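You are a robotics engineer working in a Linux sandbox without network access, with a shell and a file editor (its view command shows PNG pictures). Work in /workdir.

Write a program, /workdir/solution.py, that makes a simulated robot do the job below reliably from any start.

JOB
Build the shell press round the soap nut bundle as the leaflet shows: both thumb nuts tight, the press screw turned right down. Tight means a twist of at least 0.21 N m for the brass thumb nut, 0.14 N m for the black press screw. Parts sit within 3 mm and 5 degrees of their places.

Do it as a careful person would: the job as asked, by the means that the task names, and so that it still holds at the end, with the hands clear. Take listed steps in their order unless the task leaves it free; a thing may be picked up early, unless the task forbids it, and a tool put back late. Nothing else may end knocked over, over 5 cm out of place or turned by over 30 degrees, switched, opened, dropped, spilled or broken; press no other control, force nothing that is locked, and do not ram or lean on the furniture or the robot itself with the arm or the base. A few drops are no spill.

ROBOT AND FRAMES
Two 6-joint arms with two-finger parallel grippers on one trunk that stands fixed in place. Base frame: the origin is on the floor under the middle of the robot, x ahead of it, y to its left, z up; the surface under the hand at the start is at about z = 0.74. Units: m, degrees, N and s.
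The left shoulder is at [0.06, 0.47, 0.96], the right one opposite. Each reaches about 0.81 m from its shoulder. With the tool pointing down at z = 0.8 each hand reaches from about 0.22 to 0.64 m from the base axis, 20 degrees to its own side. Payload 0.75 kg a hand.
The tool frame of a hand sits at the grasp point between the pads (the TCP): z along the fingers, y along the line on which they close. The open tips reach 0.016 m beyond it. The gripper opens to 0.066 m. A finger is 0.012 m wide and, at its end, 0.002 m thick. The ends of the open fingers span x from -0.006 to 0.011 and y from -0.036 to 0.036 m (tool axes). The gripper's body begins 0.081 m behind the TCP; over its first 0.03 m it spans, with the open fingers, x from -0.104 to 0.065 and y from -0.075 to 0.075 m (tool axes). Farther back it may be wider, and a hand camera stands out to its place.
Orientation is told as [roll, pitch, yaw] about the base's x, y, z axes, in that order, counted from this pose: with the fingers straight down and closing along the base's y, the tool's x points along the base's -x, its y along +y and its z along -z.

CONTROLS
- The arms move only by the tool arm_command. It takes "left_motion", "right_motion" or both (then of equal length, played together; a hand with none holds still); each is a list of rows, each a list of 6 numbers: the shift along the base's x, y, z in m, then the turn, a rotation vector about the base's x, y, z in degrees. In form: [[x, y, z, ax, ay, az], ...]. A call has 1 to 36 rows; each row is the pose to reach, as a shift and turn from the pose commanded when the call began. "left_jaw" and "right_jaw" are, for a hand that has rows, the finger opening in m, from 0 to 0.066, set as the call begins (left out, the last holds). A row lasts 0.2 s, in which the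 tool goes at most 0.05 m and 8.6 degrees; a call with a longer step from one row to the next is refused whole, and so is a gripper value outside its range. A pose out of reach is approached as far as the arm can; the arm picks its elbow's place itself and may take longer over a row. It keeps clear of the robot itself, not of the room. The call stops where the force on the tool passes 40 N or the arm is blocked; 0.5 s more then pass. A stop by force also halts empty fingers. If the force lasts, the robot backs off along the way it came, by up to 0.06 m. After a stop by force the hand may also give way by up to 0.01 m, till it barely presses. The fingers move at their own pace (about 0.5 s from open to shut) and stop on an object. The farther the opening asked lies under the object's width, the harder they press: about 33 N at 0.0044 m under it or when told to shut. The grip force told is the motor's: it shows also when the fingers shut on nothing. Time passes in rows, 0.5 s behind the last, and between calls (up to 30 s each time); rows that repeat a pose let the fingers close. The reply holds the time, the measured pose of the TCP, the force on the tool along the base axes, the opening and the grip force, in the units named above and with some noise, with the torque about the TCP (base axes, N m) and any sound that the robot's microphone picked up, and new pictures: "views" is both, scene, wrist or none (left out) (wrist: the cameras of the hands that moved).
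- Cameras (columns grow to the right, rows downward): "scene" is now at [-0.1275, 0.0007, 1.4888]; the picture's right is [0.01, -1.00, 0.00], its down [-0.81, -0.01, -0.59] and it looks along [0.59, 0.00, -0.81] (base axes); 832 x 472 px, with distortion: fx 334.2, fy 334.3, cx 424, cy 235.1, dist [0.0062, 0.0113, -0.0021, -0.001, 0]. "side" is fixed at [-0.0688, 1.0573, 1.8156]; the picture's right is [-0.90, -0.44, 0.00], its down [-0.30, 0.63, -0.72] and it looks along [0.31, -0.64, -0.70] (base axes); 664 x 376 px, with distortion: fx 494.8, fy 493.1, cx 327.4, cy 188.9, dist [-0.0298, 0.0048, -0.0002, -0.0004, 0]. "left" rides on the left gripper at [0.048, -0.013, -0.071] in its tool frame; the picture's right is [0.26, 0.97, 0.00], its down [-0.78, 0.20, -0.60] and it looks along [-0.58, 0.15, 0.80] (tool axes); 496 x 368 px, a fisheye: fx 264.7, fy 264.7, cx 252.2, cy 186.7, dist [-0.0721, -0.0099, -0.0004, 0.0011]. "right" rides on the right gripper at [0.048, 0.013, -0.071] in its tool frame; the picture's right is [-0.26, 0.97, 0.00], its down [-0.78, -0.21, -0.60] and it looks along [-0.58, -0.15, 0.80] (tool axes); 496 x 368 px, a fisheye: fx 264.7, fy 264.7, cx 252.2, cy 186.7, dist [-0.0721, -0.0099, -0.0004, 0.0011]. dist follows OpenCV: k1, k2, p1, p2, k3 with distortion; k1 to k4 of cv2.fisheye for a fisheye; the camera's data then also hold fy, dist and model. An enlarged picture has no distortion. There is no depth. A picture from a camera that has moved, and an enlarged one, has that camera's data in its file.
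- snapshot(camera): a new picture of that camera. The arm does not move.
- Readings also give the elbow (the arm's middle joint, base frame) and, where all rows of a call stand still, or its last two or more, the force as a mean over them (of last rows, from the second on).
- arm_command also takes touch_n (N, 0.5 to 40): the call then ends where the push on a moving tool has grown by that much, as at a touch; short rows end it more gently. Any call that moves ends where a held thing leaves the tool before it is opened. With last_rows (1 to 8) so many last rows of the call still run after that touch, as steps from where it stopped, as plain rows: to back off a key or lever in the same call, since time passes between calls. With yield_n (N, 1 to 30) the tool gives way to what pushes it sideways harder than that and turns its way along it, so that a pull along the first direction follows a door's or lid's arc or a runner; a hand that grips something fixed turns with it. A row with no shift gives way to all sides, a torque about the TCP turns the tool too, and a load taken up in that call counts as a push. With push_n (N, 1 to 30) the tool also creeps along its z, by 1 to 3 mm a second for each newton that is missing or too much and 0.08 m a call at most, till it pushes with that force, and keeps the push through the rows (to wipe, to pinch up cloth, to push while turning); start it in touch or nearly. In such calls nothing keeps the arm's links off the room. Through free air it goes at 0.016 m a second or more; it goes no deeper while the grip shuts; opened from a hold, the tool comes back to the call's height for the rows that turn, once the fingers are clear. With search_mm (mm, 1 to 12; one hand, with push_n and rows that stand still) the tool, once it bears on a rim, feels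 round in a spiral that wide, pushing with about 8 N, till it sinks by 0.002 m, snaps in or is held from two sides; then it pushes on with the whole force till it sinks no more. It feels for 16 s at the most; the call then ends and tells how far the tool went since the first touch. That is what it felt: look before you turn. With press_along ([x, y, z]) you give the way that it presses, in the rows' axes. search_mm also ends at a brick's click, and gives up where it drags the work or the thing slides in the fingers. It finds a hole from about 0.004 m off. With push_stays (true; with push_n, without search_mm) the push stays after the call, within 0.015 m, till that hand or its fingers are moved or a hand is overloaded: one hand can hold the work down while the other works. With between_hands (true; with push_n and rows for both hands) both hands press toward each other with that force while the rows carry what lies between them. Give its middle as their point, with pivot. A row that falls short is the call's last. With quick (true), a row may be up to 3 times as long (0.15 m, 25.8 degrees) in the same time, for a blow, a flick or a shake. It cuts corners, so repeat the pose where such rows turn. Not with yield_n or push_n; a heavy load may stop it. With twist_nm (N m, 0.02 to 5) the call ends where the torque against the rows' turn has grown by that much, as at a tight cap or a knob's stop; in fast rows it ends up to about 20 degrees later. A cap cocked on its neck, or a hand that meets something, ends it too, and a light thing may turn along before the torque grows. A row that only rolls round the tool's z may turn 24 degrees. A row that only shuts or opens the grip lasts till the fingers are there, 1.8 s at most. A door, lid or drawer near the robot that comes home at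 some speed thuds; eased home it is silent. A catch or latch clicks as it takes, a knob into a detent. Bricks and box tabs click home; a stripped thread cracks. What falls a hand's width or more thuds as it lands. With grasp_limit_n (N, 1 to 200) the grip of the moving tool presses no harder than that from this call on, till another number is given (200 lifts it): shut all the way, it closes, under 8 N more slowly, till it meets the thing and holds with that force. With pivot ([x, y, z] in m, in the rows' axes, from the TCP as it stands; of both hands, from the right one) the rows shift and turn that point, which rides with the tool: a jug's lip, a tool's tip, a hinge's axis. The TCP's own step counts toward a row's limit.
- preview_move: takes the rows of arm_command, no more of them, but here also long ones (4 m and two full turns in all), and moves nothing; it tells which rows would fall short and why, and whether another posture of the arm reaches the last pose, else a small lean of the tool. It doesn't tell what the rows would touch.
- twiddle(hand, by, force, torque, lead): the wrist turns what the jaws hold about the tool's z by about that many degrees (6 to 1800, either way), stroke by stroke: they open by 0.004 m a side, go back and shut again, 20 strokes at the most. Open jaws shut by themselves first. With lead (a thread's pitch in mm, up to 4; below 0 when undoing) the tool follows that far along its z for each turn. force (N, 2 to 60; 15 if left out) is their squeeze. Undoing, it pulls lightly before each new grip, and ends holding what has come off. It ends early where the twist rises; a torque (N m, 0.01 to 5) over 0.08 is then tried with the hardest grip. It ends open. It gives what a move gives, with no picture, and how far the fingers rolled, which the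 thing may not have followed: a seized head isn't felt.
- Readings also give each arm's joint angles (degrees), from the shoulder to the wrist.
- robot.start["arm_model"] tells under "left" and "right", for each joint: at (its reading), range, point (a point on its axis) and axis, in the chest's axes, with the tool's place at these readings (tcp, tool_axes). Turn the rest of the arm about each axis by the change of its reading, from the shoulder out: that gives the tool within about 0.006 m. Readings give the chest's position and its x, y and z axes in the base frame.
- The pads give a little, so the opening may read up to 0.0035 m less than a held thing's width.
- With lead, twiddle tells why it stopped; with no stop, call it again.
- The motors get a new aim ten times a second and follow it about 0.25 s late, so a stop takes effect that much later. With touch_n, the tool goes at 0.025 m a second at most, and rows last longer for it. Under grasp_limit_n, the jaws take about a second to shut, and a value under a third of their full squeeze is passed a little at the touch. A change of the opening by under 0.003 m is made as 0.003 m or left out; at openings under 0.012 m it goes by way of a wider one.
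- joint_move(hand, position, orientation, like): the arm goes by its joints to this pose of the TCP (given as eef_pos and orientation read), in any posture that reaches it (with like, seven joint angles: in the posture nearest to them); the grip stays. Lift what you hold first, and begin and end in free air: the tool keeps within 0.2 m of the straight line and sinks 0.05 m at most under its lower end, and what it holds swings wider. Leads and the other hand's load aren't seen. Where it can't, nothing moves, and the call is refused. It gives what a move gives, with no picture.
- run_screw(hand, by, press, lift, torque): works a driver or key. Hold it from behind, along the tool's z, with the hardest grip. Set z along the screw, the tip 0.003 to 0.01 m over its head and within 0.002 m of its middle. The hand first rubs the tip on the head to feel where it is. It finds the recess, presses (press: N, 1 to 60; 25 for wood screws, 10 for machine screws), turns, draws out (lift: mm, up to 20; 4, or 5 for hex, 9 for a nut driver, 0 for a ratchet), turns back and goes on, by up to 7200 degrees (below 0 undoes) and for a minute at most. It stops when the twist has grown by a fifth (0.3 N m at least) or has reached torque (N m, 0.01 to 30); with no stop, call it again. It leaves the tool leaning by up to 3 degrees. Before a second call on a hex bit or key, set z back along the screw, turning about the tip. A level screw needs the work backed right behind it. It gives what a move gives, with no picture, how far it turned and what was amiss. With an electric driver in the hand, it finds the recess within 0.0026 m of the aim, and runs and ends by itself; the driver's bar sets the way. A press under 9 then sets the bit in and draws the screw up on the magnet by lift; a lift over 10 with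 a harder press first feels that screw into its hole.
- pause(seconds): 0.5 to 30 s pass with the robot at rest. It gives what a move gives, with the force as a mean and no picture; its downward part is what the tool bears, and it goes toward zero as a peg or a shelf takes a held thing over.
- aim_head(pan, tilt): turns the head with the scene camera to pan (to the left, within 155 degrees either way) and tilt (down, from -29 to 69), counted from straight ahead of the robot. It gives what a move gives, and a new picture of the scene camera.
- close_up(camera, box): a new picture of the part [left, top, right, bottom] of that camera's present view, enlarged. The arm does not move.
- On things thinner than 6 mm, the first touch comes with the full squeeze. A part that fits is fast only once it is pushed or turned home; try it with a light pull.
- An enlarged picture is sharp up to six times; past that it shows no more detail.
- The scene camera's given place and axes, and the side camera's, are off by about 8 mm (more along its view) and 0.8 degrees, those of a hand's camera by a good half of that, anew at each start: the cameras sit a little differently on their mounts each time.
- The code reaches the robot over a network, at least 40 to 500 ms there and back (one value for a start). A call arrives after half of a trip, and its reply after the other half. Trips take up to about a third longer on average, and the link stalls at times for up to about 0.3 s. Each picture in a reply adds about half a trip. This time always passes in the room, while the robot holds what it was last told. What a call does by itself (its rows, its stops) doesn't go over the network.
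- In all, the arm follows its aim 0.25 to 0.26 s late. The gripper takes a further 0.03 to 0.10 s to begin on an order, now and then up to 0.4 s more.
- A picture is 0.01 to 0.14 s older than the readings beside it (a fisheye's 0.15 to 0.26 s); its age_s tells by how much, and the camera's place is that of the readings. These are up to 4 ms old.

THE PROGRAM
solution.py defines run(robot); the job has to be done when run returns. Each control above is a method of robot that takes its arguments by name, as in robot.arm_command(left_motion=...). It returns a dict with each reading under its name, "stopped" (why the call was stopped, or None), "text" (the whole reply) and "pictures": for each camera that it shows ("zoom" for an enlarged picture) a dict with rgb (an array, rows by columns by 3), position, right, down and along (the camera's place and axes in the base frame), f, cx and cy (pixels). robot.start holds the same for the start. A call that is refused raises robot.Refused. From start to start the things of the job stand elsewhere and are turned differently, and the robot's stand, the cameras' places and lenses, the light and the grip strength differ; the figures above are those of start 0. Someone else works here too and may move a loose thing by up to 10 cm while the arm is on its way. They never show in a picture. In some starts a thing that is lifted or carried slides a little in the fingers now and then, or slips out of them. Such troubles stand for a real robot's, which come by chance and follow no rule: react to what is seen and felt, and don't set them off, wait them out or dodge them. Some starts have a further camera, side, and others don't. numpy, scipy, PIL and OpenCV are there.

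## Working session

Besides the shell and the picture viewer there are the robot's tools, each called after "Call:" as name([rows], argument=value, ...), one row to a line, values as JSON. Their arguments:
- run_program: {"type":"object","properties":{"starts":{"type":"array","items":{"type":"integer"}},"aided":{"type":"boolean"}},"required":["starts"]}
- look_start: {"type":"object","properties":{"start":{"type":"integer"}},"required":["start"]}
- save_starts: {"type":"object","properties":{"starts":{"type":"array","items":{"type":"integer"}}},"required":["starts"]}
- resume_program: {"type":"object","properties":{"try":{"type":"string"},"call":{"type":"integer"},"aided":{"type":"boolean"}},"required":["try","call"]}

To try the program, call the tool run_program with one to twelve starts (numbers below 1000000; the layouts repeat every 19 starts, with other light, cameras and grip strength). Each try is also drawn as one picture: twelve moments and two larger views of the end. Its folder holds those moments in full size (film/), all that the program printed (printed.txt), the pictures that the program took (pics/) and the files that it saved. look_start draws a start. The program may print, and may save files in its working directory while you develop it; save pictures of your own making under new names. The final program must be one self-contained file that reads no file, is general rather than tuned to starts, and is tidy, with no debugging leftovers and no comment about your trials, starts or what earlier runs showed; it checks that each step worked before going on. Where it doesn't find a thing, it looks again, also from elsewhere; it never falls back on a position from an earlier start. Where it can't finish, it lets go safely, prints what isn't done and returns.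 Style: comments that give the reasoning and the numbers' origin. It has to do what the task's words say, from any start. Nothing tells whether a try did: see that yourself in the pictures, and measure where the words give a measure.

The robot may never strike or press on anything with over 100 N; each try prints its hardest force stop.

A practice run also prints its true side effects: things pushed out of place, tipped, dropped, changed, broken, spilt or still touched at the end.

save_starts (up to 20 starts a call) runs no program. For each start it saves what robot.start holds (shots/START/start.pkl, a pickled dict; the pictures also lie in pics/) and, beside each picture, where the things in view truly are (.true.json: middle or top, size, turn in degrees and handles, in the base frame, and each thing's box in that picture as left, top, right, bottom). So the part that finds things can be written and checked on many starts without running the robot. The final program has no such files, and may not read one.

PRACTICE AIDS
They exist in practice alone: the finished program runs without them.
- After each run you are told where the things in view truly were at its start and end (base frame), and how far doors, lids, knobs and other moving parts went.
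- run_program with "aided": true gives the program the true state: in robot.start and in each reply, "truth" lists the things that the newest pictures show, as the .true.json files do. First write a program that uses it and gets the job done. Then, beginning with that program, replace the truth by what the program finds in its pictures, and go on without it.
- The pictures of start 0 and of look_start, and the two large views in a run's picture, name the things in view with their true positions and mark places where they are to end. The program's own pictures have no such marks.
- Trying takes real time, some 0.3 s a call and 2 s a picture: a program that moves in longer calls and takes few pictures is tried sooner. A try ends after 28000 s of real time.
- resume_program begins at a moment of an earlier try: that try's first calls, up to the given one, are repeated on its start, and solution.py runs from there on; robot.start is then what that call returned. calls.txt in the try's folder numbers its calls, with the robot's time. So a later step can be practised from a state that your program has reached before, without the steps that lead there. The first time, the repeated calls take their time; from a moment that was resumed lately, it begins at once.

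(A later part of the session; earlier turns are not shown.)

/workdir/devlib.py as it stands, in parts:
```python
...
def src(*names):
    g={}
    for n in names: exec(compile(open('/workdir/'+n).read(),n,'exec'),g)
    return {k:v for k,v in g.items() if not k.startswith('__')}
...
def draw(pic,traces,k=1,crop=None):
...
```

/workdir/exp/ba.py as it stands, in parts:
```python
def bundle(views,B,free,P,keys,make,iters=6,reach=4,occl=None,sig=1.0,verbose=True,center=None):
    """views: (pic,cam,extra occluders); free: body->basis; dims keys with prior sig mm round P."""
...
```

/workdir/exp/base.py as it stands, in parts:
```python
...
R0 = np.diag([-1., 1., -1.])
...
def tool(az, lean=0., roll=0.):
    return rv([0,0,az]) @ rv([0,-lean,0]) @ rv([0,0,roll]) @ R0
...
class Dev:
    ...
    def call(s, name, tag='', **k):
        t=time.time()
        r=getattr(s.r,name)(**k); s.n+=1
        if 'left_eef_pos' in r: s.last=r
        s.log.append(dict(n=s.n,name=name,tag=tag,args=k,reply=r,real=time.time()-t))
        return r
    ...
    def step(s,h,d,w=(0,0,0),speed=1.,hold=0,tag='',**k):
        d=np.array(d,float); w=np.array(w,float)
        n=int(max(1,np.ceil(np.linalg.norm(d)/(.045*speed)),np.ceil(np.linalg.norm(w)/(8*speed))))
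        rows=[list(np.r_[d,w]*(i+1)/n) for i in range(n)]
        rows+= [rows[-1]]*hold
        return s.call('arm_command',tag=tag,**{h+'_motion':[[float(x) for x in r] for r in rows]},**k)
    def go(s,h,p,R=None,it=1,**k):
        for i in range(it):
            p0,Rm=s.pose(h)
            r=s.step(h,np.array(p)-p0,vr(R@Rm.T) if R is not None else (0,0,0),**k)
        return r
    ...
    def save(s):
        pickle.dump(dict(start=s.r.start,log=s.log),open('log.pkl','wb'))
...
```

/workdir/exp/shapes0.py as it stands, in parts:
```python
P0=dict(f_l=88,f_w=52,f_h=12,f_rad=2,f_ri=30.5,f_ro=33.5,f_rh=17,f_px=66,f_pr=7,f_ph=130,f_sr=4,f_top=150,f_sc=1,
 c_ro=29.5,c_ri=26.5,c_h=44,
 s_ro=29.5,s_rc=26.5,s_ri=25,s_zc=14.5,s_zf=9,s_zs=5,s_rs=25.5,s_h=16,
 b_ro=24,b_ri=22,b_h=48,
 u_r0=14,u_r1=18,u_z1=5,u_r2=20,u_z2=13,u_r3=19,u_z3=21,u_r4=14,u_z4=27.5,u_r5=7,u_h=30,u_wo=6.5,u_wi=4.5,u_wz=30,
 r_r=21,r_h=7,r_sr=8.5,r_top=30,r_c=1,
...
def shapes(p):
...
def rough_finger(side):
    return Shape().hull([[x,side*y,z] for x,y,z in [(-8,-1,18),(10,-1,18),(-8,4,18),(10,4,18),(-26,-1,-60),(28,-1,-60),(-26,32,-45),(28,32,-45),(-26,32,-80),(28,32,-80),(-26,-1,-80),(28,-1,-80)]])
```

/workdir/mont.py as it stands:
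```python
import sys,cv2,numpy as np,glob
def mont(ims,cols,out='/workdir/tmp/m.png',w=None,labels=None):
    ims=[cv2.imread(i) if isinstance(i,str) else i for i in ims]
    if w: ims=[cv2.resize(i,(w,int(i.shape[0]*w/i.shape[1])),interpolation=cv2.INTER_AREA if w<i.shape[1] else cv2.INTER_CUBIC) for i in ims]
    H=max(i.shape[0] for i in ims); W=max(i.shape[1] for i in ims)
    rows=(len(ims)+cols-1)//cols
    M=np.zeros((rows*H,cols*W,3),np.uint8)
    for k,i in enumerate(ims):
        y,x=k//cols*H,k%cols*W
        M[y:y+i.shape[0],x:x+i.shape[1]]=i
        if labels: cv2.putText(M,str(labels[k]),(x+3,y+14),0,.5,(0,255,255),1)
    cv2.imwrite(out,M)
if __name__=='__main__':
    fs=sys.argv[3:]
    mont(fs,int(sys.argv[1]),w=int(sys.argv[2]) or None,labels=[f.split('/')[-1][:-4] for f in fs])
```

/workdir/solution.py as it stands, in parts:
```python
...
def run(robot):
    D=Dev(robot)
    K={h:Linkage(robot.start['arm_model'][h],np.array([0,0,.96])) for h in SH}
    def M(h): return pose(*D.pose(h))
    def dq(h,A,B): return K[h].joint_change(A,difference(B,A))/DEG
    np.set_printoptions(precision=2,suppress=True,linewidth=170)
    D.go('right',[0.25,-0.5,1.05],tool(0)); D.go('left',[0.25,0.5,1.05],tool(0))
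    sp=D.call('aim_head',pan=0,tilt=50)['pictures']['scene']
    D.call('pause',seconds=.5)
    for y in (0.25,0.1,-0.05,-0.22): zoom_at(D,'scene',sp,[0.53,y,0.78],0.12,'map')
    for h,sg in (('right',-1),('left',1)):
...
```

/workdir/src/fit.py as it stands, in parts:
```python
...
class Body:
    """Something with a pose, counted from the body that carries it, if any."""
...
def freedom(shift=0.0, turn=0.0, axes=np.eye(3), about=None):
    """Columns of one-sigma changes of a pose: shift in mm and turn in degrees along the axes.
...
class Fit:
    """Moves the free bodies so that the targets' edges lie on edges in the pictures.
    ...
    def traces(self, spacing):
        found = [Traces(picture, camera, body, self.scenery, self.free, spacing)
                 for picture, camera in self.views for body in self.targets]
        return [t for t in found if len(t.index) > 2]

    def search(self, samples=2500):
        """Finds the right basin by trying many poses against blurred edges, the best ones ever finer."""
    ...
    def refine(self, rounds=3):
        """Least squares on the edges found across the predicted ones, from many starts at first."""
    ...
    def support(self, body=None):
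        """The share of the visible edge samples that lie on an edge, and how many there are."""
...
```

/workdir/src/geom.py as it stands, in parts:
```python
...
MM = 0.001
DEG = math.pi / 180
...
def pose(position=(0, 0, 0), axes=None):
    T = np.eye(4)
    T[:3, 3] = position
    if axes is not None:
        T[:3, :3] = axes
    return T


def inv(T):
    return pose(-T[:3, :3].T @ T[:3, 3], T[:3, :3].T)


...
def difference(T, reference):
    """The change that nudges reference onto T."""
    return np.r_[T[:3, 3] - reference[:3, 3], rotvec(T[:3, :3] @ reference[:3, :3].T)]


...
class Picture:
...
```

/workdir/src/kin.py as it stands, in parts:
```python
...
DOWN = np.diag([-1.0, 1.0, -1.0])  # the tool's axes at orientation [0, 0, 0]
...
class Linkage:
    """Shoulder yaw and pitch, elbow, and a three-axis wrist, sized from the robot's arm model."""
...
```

View /workdir/tmp/m.png

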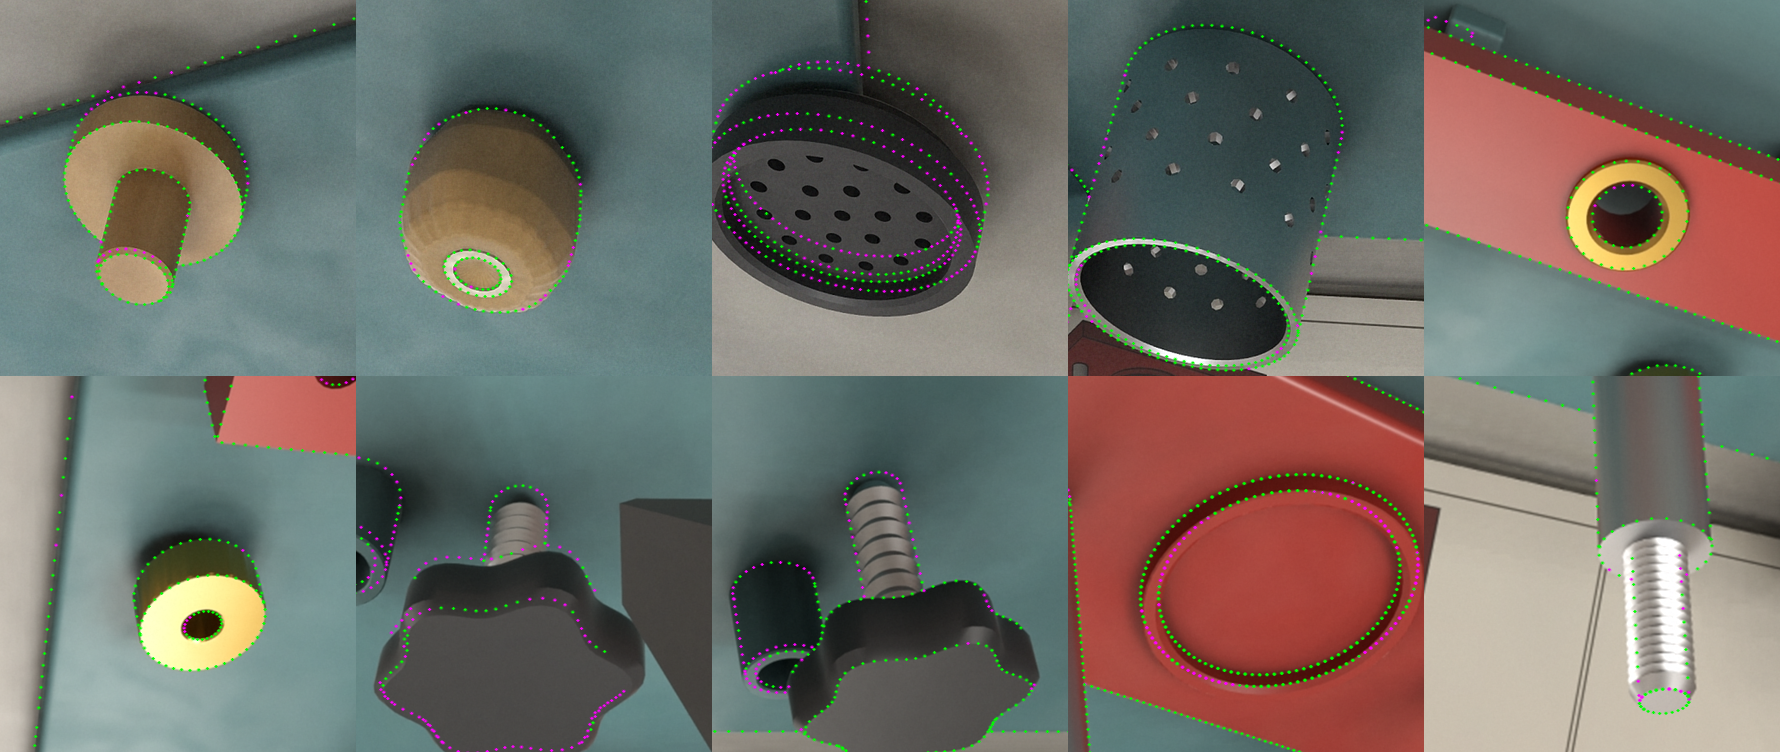

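```bash
cd /workdir && cat > tmp/t9.py <<'E'
import sys; sys.path.insert(0,'/workdir')
from devlib import *
globals().update(src('src/geom.py','src/fit.py'))
P,B,V,H=pickle.load(open('tmp/ba9.pkl','rb'))
for st in (9,28,47):
  for h in ('right','left'):
    A=[];b=[];rr=[]
    for T,Tr,hh,s,q,_ in H:
        if (s,hh)!=(st,h): continue
        A.append(np.c_[np.eye(3),T[:3,:2]]); b.append((T[:3,3]-Tr[:3,3])/MM); rr.append(difference(T,Tr)[3:]/DEG)
    A=np.vstack(A); b=np.concatenate(b); x=np.linalg.lstsq(A,b,rcond=None)[0]
    rr=np.concatenate(rr); y=np.linalg.lstsq(A,rr,rcond=None)[0]
    print(st,h,x,np.std(b-A@x).round(2),y,np.std(rr-A@y).round(2))
E
python3 tmp/t9.py
cat > tmp/t10.py <<'E'
import sys; sys.path.insert(0,'/workdir')
from devlib import *
globals().update(src('src/geom.py','src/fit.py','exp/shapes0.py','exp/ba.py'))
P1=dict(P0); P1.update(f_ro=33.5,f_rh=16,f_ph=128.5,c_ri=26.5,s_zf=10,s_zs=6,s_rs=25,s_rc=26,s_ri=24.6,b_ri=22.2,r_h=8,r_sr=9,g_bo=10.8,g_bi=6.2,g_bh=13.3,g_hr=4.3,n_r=13.8,n_ri=4,k_lobe=1.9,u_wo=7.5,u_wi=5.2,k_r=22.8,k_c=.8,u_r0=14.8,u_r1=18.6,u_r2=19.7,u_r3=19.1,u_z3=22,u_r4=16)
S=shapes(P1)
_,BB,_,_=pickle.load(open('tmp/ba9.pkl','rb'))
B=[Body(n,S[n],T) for n,T in BB]
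V=[]; free={}; R0=np.diag([-1.,1,-1])
xm,mounts=pickle.load(open('tmp/mounts.pkl','rb'))
L=pickle.load(open(f'/workdir/runs/004_start9/log.pkl','rb'))
ims=[];lab=[];out=[]
for l in L['log'][:133]:
    r=l['reply']
    if l['name']=='snapshot':
        h=l['args']['camera']; p=Picture(r['pictures'][h])
        Tr=pose(last[h+'_eef_pos'],Rotation.from_euler('xyz',last[h+'_orientation'],degrees=True).as_matrix()@R0)
        hand=Body('hand',place=Tr); c=Body('c',place=mounts[9,h],parent=hand)
        fg=[Body('f',rough_finger(s),pose([0,s*.033,0]),hand) for s in(-1,1)]
        F=Fit([(p,c)],B,{hand:freedom(6,3)},B+fg).search().refine()
    elif l['name']=='close_up' and l['args']['camera']!='scene':
        p=Picture(r['pictures']['zoom'])
        F=Fit([(p,c)],B,{hand:freedom(3,.5)},B+fg).search().refine()
        out.append((l['n'],l['tag'],c.pose,hand.pose))
        ims.append(draw(p,F.traces(7))); lab.append(f"{len(ims)-1} {l['tag']} {F.support()[0]:.2f}")
    elif 'left_eef_pos' in r and l['name']!='close_up': last=r
pickle.dump(out,open('tmp/zooms.pkl','wb'))
mont(ims,7,w=260,labels=lab)
E
time python3 tmp/t10.py
```

```text
9 right [ 1.99 -3.38  0.56  2.75  0.22] 0.38 [-1.56  1.12 -1.29 -0.07 -0.29] 0.12
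9 left [-2.36  2.3   0.91  2.7   0.48] 0.23 [-2.49  2.95  1.37 -0.05 -0.16] 0.04
28 right [ 2.08 -3.81  0.67  2.8   0.74] 0.46 [-1.47  1.11 -1.33  0.   -0.47] 0.15
28 left [-2.08  2.32  1.22  2.67  0.12] 0.21 [-2.43  3.    1.38 -0.08 -0.3 ] 0.04
47 right [ 1.99 -3.55  0.88  2.63  0.51] 0.36 [-1.46  1.08 -1.3  -0.04 -0.26] 0.12
47 left [-2.08  2.37  0.97  3.02 -0.04] 0.62 [-2.4   2.98  1.36 -0.06 -0.3 ] 0.12
real	0m13.409s
user	0m22.383s
sys	0m0.599s
```

View /workdir/tmp/m.png

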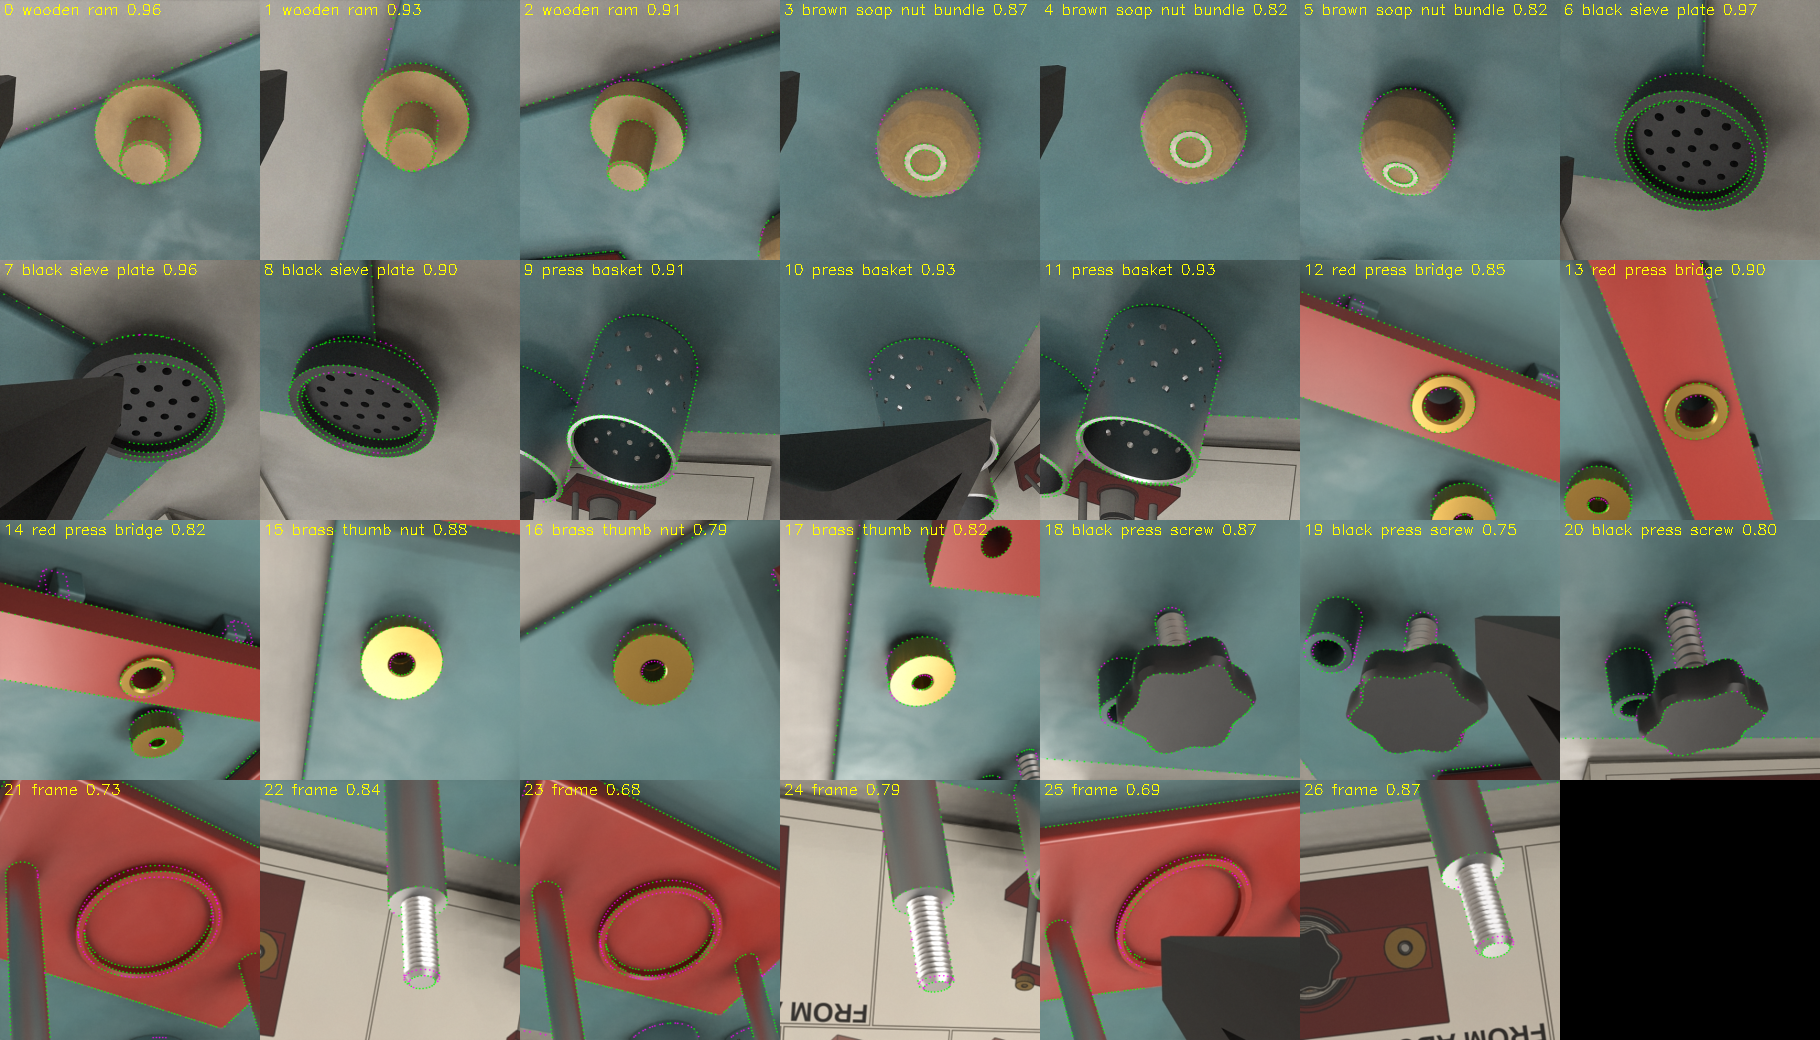

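```bash
cd /workdir
cat > tmp/t11.py <<'E'
import sys; sys.path.insert(0,'/workdir')
from devlib import *
globals().update(src('src/geom.py','src/fit.py','exp/shapes0.py','exp/ba.py'))
P1=dict(P0); P1.update(f_h=14,f_ro=33.5,f_rh=18,f_ph=128.5,f_sc=1.6,c_ri=26.5,s_zf=10,s_zs=6,s_rs=25,s_rc=26,s_ri=24.6,b_ri=22.2,r_h=8,r_sr=9,g_bo=10.8,g_bi=6.2,g_bh=13.3,g_hr=4.3,n_r=13.8,n_ri=4,k_lobe=1.9,u_wo=7.5,u_wi=5.2,k_r=22.8,k_c=.8,u_r0=14.8,u_r1=18.6,u_r2=19.7,u_r3=19.1,u_z3=22,u_r4=16)
S=shapes(P1)
_,BB,CV,_=pickle.load(open('tmp/ba9.pkl','rb'))
B=[Body(n,S[n],T) for n,T in BB]
L=pickle.load(open(f'/workdir/runs/004_start9/log.pkl','rb'))
Z=pickle.load(open('tmp/zooms.pkl','rb'))
V=[];free={}
for n,tag,C,T in Z:
    hand=Body('hand',place=T); c=Body('c',place=inv(T)@C,parent=hand)
    fg=[Body('f',rough_finger(s),pose([0,s*.033,0]),hand) for s in(-1,1)]
    V.append((Picture(L['log'][n-1]['reply']['pictures']['zoom']),c,fg)); free[hand]=freedom(2,.4)
pics=[Picture(l['reply']['pictures']['zoom']) for l in L['log'] if l['tag']=='map']
cam=Body('cam',place=CV[0]); free[cam]=freedom(2,.2); V+=[(p,cam,[]) for p in pics]
for b in B: free[b]=freedom((.4,.4,0),(0,0,.4 if b.name in('frame','board','bridge') else 3*(b.name=='screw')))
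fixed={'f_top','c_h','s_h','b_h','u_h','r_top','n_h','k_h','d_h','f_rad','d_rad'}
P=bundle(V,B,free,P1,[k for k in P0 if k not in fixed],shapes,iters=8,reach=2)
ims=[]
for i in (21,23,22,13,14,17):
    p,c,fg=V[i]; ims.append(draw(p,Fit([(p,c)],B,{},B+fg).traces(9)))
mont(ims,3)
E
time python3 tmp/t11.py
```

```text
inl 0.821 f_l=88.21 f_w=51.40 f_h=14.31 f_ri=30.33 f_ro=34.52 f_rh=18.51 f_px=66.35 f_pr=6.99 f_ph=128.79 f_sr=4.03 f_sc=1.15 c_ro=29.57 c_ri=26.55 s_ro=29.45 s_rc=25.60 s_ri=24.45 s_zc=14.70 s_zf=9.95 s_zs=5.97 s_rs=24.39 b_ro=23.98 b_ri=22.39 u_r0=14.77? u_r1=18.58 u_z1=5.00? u_r2=19.78 u_z2=12.59? u_r3=19.09 u_z3=21.76? u_r4=16.90? u_z4=26.73? u_r5=7.00? u_wo=7.46 u_wi=5.37 u_wz=29.85? r_r=20.99 r_h=7.92 r_sr=8.99 r_c=0.97 g_l=82.32 g_w=15.09 g_h=12.09 g_px=66.34 g_hr=4.42 g_bo=11.27 g_bi=6.34 g_bh=13.04 n_r=13.72 n_z=5.00? n_rb=7.55? n_ri=4.37 k_r=23.31 k_lobe=1.94 k_z=38.55 k_sr=5.87 k_c=1.35 d_l=300.17 d_w=144.64 t_x=159.76? t_x2=239.79? t_y=-84.67? t_l=14.67? t_w=3.64? t_h=18.08? h_x=200.29? h_y=80.54? h_ro=9.89 h_ri=6.48 h_h=29.96
real	0m28.636s
user	0m42.623s
sys	0m0.937s
```

View /workdir/tmp/m.png

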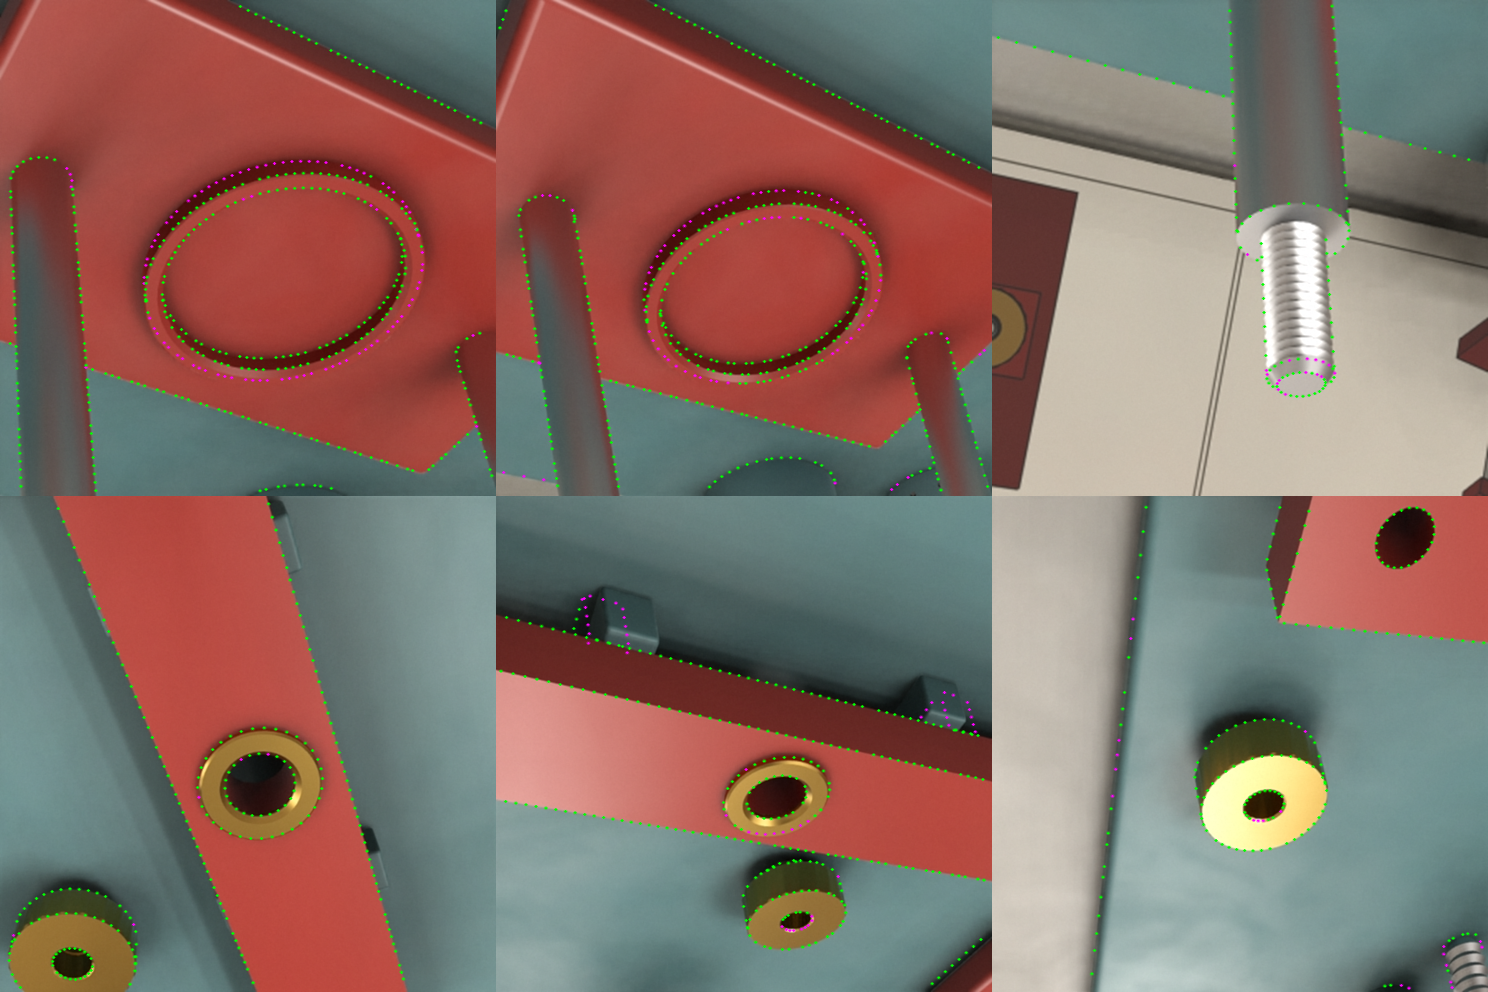

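```bash
cd /workdir
cat > tmp/t12.py <<'E'
import sys; sys.path.insert(0,'/workdir')
from devlib import *
globals().update(src('src/geom.py','src/fit.py','src/kin.py','exp/shapes0.py'))
P1=dict(P0); P1.update(f_h=14,f_ri=30.3,f_ro=34.4,f_rh=18.7,f_ph=128.6,f_sc=1.2,c_ri=26.5,s_zf=10,s_zs=6,s_rs=24.4,s_rc=25.7,s_ri=24.5,b_ri=22.4,r_h=8,r_sr=9,g_bo=11,g_bi=6.3,g_bh=13.3,g_hr=4.4,n_r=13.8,n_ri=4.3,k_lobe=1.9,u_wo=7.5,u_wi=5.3,k_r=23,k_c=1,u_r0=14.8,u_r1=18.6,u_r2=19.7,u_r3=19.1,u_z3=22,u_r4=16,t_x=165,t_x2=235)
S=shapes(P1)
_,BB,CV,_=pickle.load(open('tmp/ba9.pkl','rb'))
B=[Body(n,S[n],T) for n,T in BB]
xm,mounts=pickle.load(open('tmp/mounts.pkl','rb'))
for st in (9,47):
  L=pickle.load(open(f'/workdir/runs/005_start{st}/log.pkl','rb'))
  K={h:Linkage(L['start']['arm_model'][h],np.array([0,0,.96])) for h in('left','right')}
  prev=None;ph=None
  for l in L['log']:
    r=l['reply']
    if l['name']=='snapshot' and l['tag']=='small':
        h=l['args']['camera']; p=Picture(r['pictures'][h])
        Tr=pose(last[h+'_eef_pos'],Rotation.from_euler('xyz',last[h+'_orientation'],degrees=True).as_matrix()@DOWN)
        Tc=p.told
        hand=Body('hand',place=Tr); c=Body('c',place=pose([.0027,0,0])@mounts[st,h],parent=hand)
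        fg=[Body('f',rough_finger(s),pose([0.0027,s*.033,0]),hand) for s in(-1,1)]
        F=Fit([(p,c)],B,{hand:freedom(6,3)},B+fg).search().refine()
        k=np.repeat([MM,DEG],3)
        if h==ph: print(st,h,np.array(cmd)[:3]/MM,'read',difference(Tr,prev[0])/k,'err',difference(hand.pose,Tr)/k,'camread',(Tc[:3,3]-prev[1][:3,3])/MM)
        prev=Tr,Tc; ph=h
    elif 'left_eef_pos' in r and l['name']=='arm_command': last=r; cmd=[v for k,v in l['args'].items() if 'motion' in k][0][-1]
print(L['log'][-4]['reply']['text'])
print(L['log'][-2]['reply'].keys())
E
time python3 tmp/t12.py
cat > exp/e4.py <<'E'
def run(robot):
    D=Dev(robot)
    D.go('right',[0.25,-0.5,1.05],tool(0)); D.go('left',[0.25,0.5,1.05],tool(0))
    sp=D.call('aim_head',pan=0,tilt=54)['pictures']['scene']
    D.call('pause',seconds=.5)
    f=sp['f']; cx,cy=sp['cx'],sp['cy']
    for u in (-.5,0,.5):
        for v in (-.13,.14):
            pass
    for u in (-.3,.3):
        for v in (-.14,.19):
            D.call('close_up',camera='scene',box=[int(cx+f*(u-.31)),int(cy+f*(v-.176)),int(cx+f*(u+.31)),int(cy+f*(v+.176))],tag='map')
    D.save()
E
cat exp/base.py exp/e4.py > solution.py
```

```text
9 right [3. 0. 0.] read [ 2.6  -0.4   5.2   0.13 -0.15  0.1 ] err [ 1.83 -1.96 -0.09 -1.63  0.8  -1.48] camread [ 2.5 -0.9  5. ]
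9 right [-3.  0.  0.] read [ 0.    0.1   0.2   0.06 -0.08 -0.  ] err [ 1.93 -2.14 -0.28 -1.62  0.85 -1.48] camread [0.  0.1 0.1]
9 right [-3.  0.  0.] read [-2.9  -0.2  -3.7  -0.32  0.38 -0.1 ] err [ 1.67 -2.06 -0.16 -1.64  0.78 -1.42] camread [-2.8  0.3 -3.5]
9 right [-3.  0.  0.] read [-2.4  -0.1  -1.5  -0.13  0.15 -0.  ] err [ 1.75 -2.08 -0.37 -1.57  0.75 -1.42] camread [-2.3  0.1 -1.1]
9 right [0. 3. 0.] read [-1.7   2.    0.4   0.06 -0.08 -0.  ] err [ 1.79 -2.24 -0.46 -1.63  0.77 -1.37] camread [-1.5  1.9  0.2]
9 right [0. 3. 0.] read [-1.3   2.5   1.1   0.06 -0.08  0.  ] err [ 1.86 -2.4  -0.25 -1.57  0.74 -1.33] camread [-1.3  2.3  1.1]
9 right [ 0. -3.  0.] read [0.1 0.1 0.4 0.  0.  0. ] err [ 1.81 -2.56 -0.39 -1.52  0.71 -1.31] camread [0.  0.  0.3]
9 right [ 0. -3.  0.] read [ 0.3  -2.3  -2.1  -0.13  0.15 -0.  ] err [ 1.57 -2.34 -0.44 -1.58  0.69 -1.37] camread [ 0.4 -2.1 -1.9]
9 right [ 0. -3.  0.] read [ 0.2 -3.   0.4  0.   0.   0. ] err [ 1.86 -2.31 -0.33 -1.53  0.77 -1.34] camread [ 0.3 -2.7  0.4]
9 right [0. 0. 8.] read [-1.8  -2.1   3.6  -0.32  0.38 -0.  ] err [ 1.68 -1.99 -0.35 -1.58  0.7  -1.37] camread [-1.4 -1.6  4.2]
9 right [0. 0. 8.] read [ 0.5   0.7   8.1   0.06 -0.08  0.  ] err [ 1.7  -2.16 -0.58 -1.63  0.72 -1.37] camread [0.5 0.5 7.8]
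9 right [ 0.  0. -8.] read [ 1.7   1.2  -1.5   0.45 -0.53  0.  ] err [ 1.53 -2.15 -0.59 -1.63  0.73 -1.37] camread [ 1.1  0.5 -2.1]
9 right [ 0.  0. -8.] read [-0.2  -0.5  -6.3   0.13 -0.15  0.  ] err [ 1.65 -2.09 -0.55 -1.56  0.72 -1.37] camread [-0.5 -0.6 -6.5]
9 right [ 0.  0. -8.] read [ 0.   -0.2  -5.3   0.19 -0.23 -0.  ] err [ 1.67 -1.82 -0.36 -1.56  0.73 -1.35] camread [-0.2 -0.3 -5.5]
9 left [3. 0. 0.] read [ 3.    0.5   3.   -0.26 -0.3  -0.  ] err [-1.66  1.96  0.54 -2.57  2.69  1.39] camread [2.5 0.7 2.6]
9 left [-3.  0.  0.] read [0.  0.  0.1 0.  0.  0. ] err [-1.63  2.12  0.63 -2.61  2.7   1.37] camread [0. 0. 0.]
9 left [-3.  0.  0.] read [-1.6   0.8  -1.8   0.2   0.23  0.1 ] err [-1.76  1.94  0.32 -2.6   2.64  1.41] camread [-1.3  0.5 -1.6]
9 left [-3.  0.  0.] read [-3.   -0.1  -1.9   0.07  0.08 -0.  ] err [-1.75  2.1   0.74 -2.53  2.76  1.4 ] camread [-3.1 -0.2 -1.3]
9 left [0. 3. 0.] read [-1.3  0.9 -0.2  0.   0.   0. ] err [-1.74  2.15  0.57 -2.53  2.72  1.45] camread [-1.   0.9 -0.6]
9 left [0. 3. 0.] read [-1.2  2.9  0.2  0.  -0.  -0.1] err [-1.7   1.88  0.42 -2.55  2.67  1.45] camread [-1.   2.9  0.4]
9 left [ 0. -3.  0.] read [0.2 0.  0.3 0.  0.  0. ] err [-1.67  1.86  0.47 -2.58  2.7   1.46] camread [0.1 0.  0.3]
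9 left [ 0. -3.  0.] read [ 0.1  -2.3   2.1  -0.2  -0.23  0.1 ] err [-1.54  2.01  0.89 -2.56  2.73  1.42] camread [-0.3 -2.   1.8]
9 left [ 0. -3.  0.] read [ 0.5  -2.8   3.1  -0.26 -0.3  -0.  ] err [-1.83  2.05  0.53 -2.53  2.65  1.39] camread [ 0.  -2.4  3. ]
9 left [0. 0. 8.] read [-1.1   0.    5.1   0.26  0.3   0.  ] err [-1.33  1.95  0.65 -2.56  2.74  1.32] camread [-0.3 -0.7  5.2]
9 left [0. 0. 8.] read [ 0.1  -0.1   5.3   0.2   0.23  0.  ] err [-1.46  2.24  1.08 -2.61  2.78  1.22] camread [0.3 0.1 5.7]
9 left [ 0.  0. -8.] read [ 1.8  -1.7  -0.6  -0.52 -0.61  0.  ] err [-1.39  2.22  0.85 -2.59  2.73  1.24] camread [ 1.1 -1.1 -1.2]
9 left [ 0.  0. -8.] read [ 0.6  -0.2  -5.1  -0.26 -0.3   0.  ] err [-1.63  2.15  0.81 -2.56  2.74  1.29] camread [ 0.  -0.1 -5.7]
9 left [ 0.  0. -8.] read [ 0.   -0.2  -5.4  -0.13 -0.15 -0.  ] err [-1.71  2.21  0.63 -2.54  2.66  1.39] camread [-0.3  0.1 -5.5]
47 right [3. 0. 0.] read [ 2.9   0.8   4.6   0.39 -0.45 -0.2 ] err [ 1.44 -2.66 -0.04 -1.38  0.76 -1.44] camread [2.2 0.5 4.2]
47 right [-3.  0.  0.] read [ 0.1  0.1  0.1  0.  -0.  -0.1] err [ 1.19 -2.54 -0.36 -1.4   0.67 -1.44] camread [0.  0.1 0. ]
47 right [-3.  0.  0.] read [-3.1  -1.4  -4.8  -0.39  0.46 -0.2 ] err [ 1.13 -2.41 -0.22 -1.44  0.64 -1.49] camread [-2.5 -0.7 -4.3]
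47 right [-3.  0.  0.] read [-2.5 -0.3 -0.6  0.   0.   0. ] err [ 1.16 -2.64 -0.08 -1.41  0.62 -1.49] camread [-2.5 -0.2 -0.5]
47 right [0. 3. 0.] read [-2.4   2.4   0.4   0.06 -0.08 -0.  ] err [ 1.56 -2.45 -0.17 -1.43  0.67 -1.44] camread [-2.1  2.   0.4]
47 right [0. 3. 0.] read [-1.2   2.7   2.    0.13 -0.15  0.1 ] err [ 1.75 -2.39 -0.08 -1.43  0.71 -1.51] camread [-1.5  2.7  1.9]
47 right [ 0. -3.  0.] read [ 0.2   0.2   0.5   0.14 -0.01  0.  ] err [ 1.7  -2.8  -0.19 -1.42  0.65 -1.47] camread [0.2 0.1 0.5]
47 right [ 0. -3.  0.] read [ 1.5  -3.2  -0.7  -0.13  0.15 -0.1 ] err [ 1.42 -2.82 -0.12 -1.4   0.6  -1.42] camread [ 1.7 -3.1 -0.9]
47 right [ 0. -3.  0.] read [ 0.6  -2.7  -1.8  -0.06  0.08 -0.  ] err [ 1.42 -2.64 -0.38 -1.42  0.68 -1.37] camread [ 0.5 -2.5 -1.7]
47 right [0. 0. 8.] read [-2.1  -2.1   4.6  -0.32  0.38  0.  ] err [ 1.52 -2.52 -0.32 -1.4   0.6  -1.4 ] camread [-1.7 -1.7  5. ]
47 right [0. 0. 8.] read [-0.3 -0.4  7.   0.   0.   0. ] err [ 1.4  -2.43 -0.07 -1.48  0.63 -1.42] camread [-0.4 -0.5  7.4]
47 right [ 0.  0. -8.] read [ 1.9   1.6   0.2   0.52 -0.61  0.  ] err [ 1.47 -2.29 -0.14 -1.5   0.69 -1.43] camread [ 1.2  1.2 -0.7]
47 right [ 0.  0. -8.] read [-0.3  -0.3  -6.3   0.13 -0.15 -0.  ] err [ 1.34 -2.31 -0.11 -1.51  0.69 -1.45] camread [-0.6 -0.7 -6.5]
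47 right [ 0.  0. -8.] read [ 0.7   0.4  -3.9   0.26 -0.31  0.  ] err [ 1.02 -2.46 -0.42 -1.45  0.62 -1.42] camread [ 0.4  0.  -4.6]
47 left [3. 0. 0.] read [ 2.9   0.    2.9  -0.33 -0.38 -0.  ] err [-1.94  2.3   1.01 -2.63  2.71  1.33] camread [2.5 0.6 2.3]
47 left [-3.  0.  0.] read [0.1 0.  0.2 0.  0.  0. ] err [-1.98  2.37  1.1  -2.62  2.74  1.33] camread [0.  0.  0.2]
47 left [-3.  0.  0.] read [-2.4   0.1  -1.9   0.26  0.3  -0.  ] err [-1.91  2.26  0.97 -2.61  2.69  1.42] camread [-2.  -0.3 -1.4]
47 left [-3.  0.  0.] read [-2.3   0.4  -3.4   0.2   0.23  0.1 ] err [-1.9   2.    0.89 -2.61  2.64  1.39] camread [-1.8  0.  -3.4]
47 left [0. 3. 0.] read [-1.3  0.9  0.5  0.   0.  -0.1] err [-1.92  2.26  0.71 -2.59  2.69  1.48] camread [-1.2  1.   0.5]
47 left [0. 3. 0.] read [-1.4  2.7  0.1 -0.  -0.  -0.1] err [-1.86  2.26  0.95 -2.62  2.66  1.5 ] camread [-1.7  2.8  0.3]
47 left [ 0. -3.  0.] read [ 0.    0.1   0.3  -0.07 -0.08  0.1 ] err [-1.86  2.27  0.82 -2.6   2.69  1.42] camread [0.  0.  0.3]
47 left [ 0. -3.  0.] read [ 0.3  -1.5   1.7  -0.13 -0.15  0.1 ] err [-2.24  1.94  0.49 -2.59  2.55  1.41] camread [ 0.  -1.5  1. ]
47 left [ 0. -3.  0.] read [ 0.2  -2.4   3.4  -0.2  -0.23 -0.1 ] err [-2.02  2.27  0.79 -2.64  2.62  1.4 ] camread [ 0.1 -2.   3.4]
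47 left [0. 0. 8.] read [-0.9  -0.4   4.6   0.2   0.23  0.  ] err [-2.09  2.21  0.8  -2.56  2.67  1.39] camread [-0.5 -0.6  5.4]
47 left [0. 0. 8.] read [ 0.1  -0.7   6.2   0.13  0.15 -0.  ] err [-2.1   2.22  0.86 -2.61  2.67  1.27] camread [ 0.2 -1.   5.6]
47 left [ 0.  0. -8.] read [ 1.5  -1.6  -1.   -0.52 -0.61  0.  ] err [-1.62  2.14  0.86 -2.56  2.73  1.31] camread [ 0.9 -0.9 -1.4]
47 left [ 0.  0. -8.] read [-0.4   0.   -6.   -0.13 -0.15  0.  ] err [-1.72  2.26  0.87 -2.52  2.75  1.37] camread [-0.8  0.4 -6.2]
47 left [ 0.  0. -8.] read [ 0.3   0.   -5.7  -0.2  -0.23  0.  ] err [-2.34  2.07  0.32 -2.53  2.51  1.44] camread [-0.3  0.  -6.2]
taken
dict_keys(['stopped', 'text', 'taken', 'pictures'])
real	0m19.276s
user	0m31.396s
sys	0m0.404s
```

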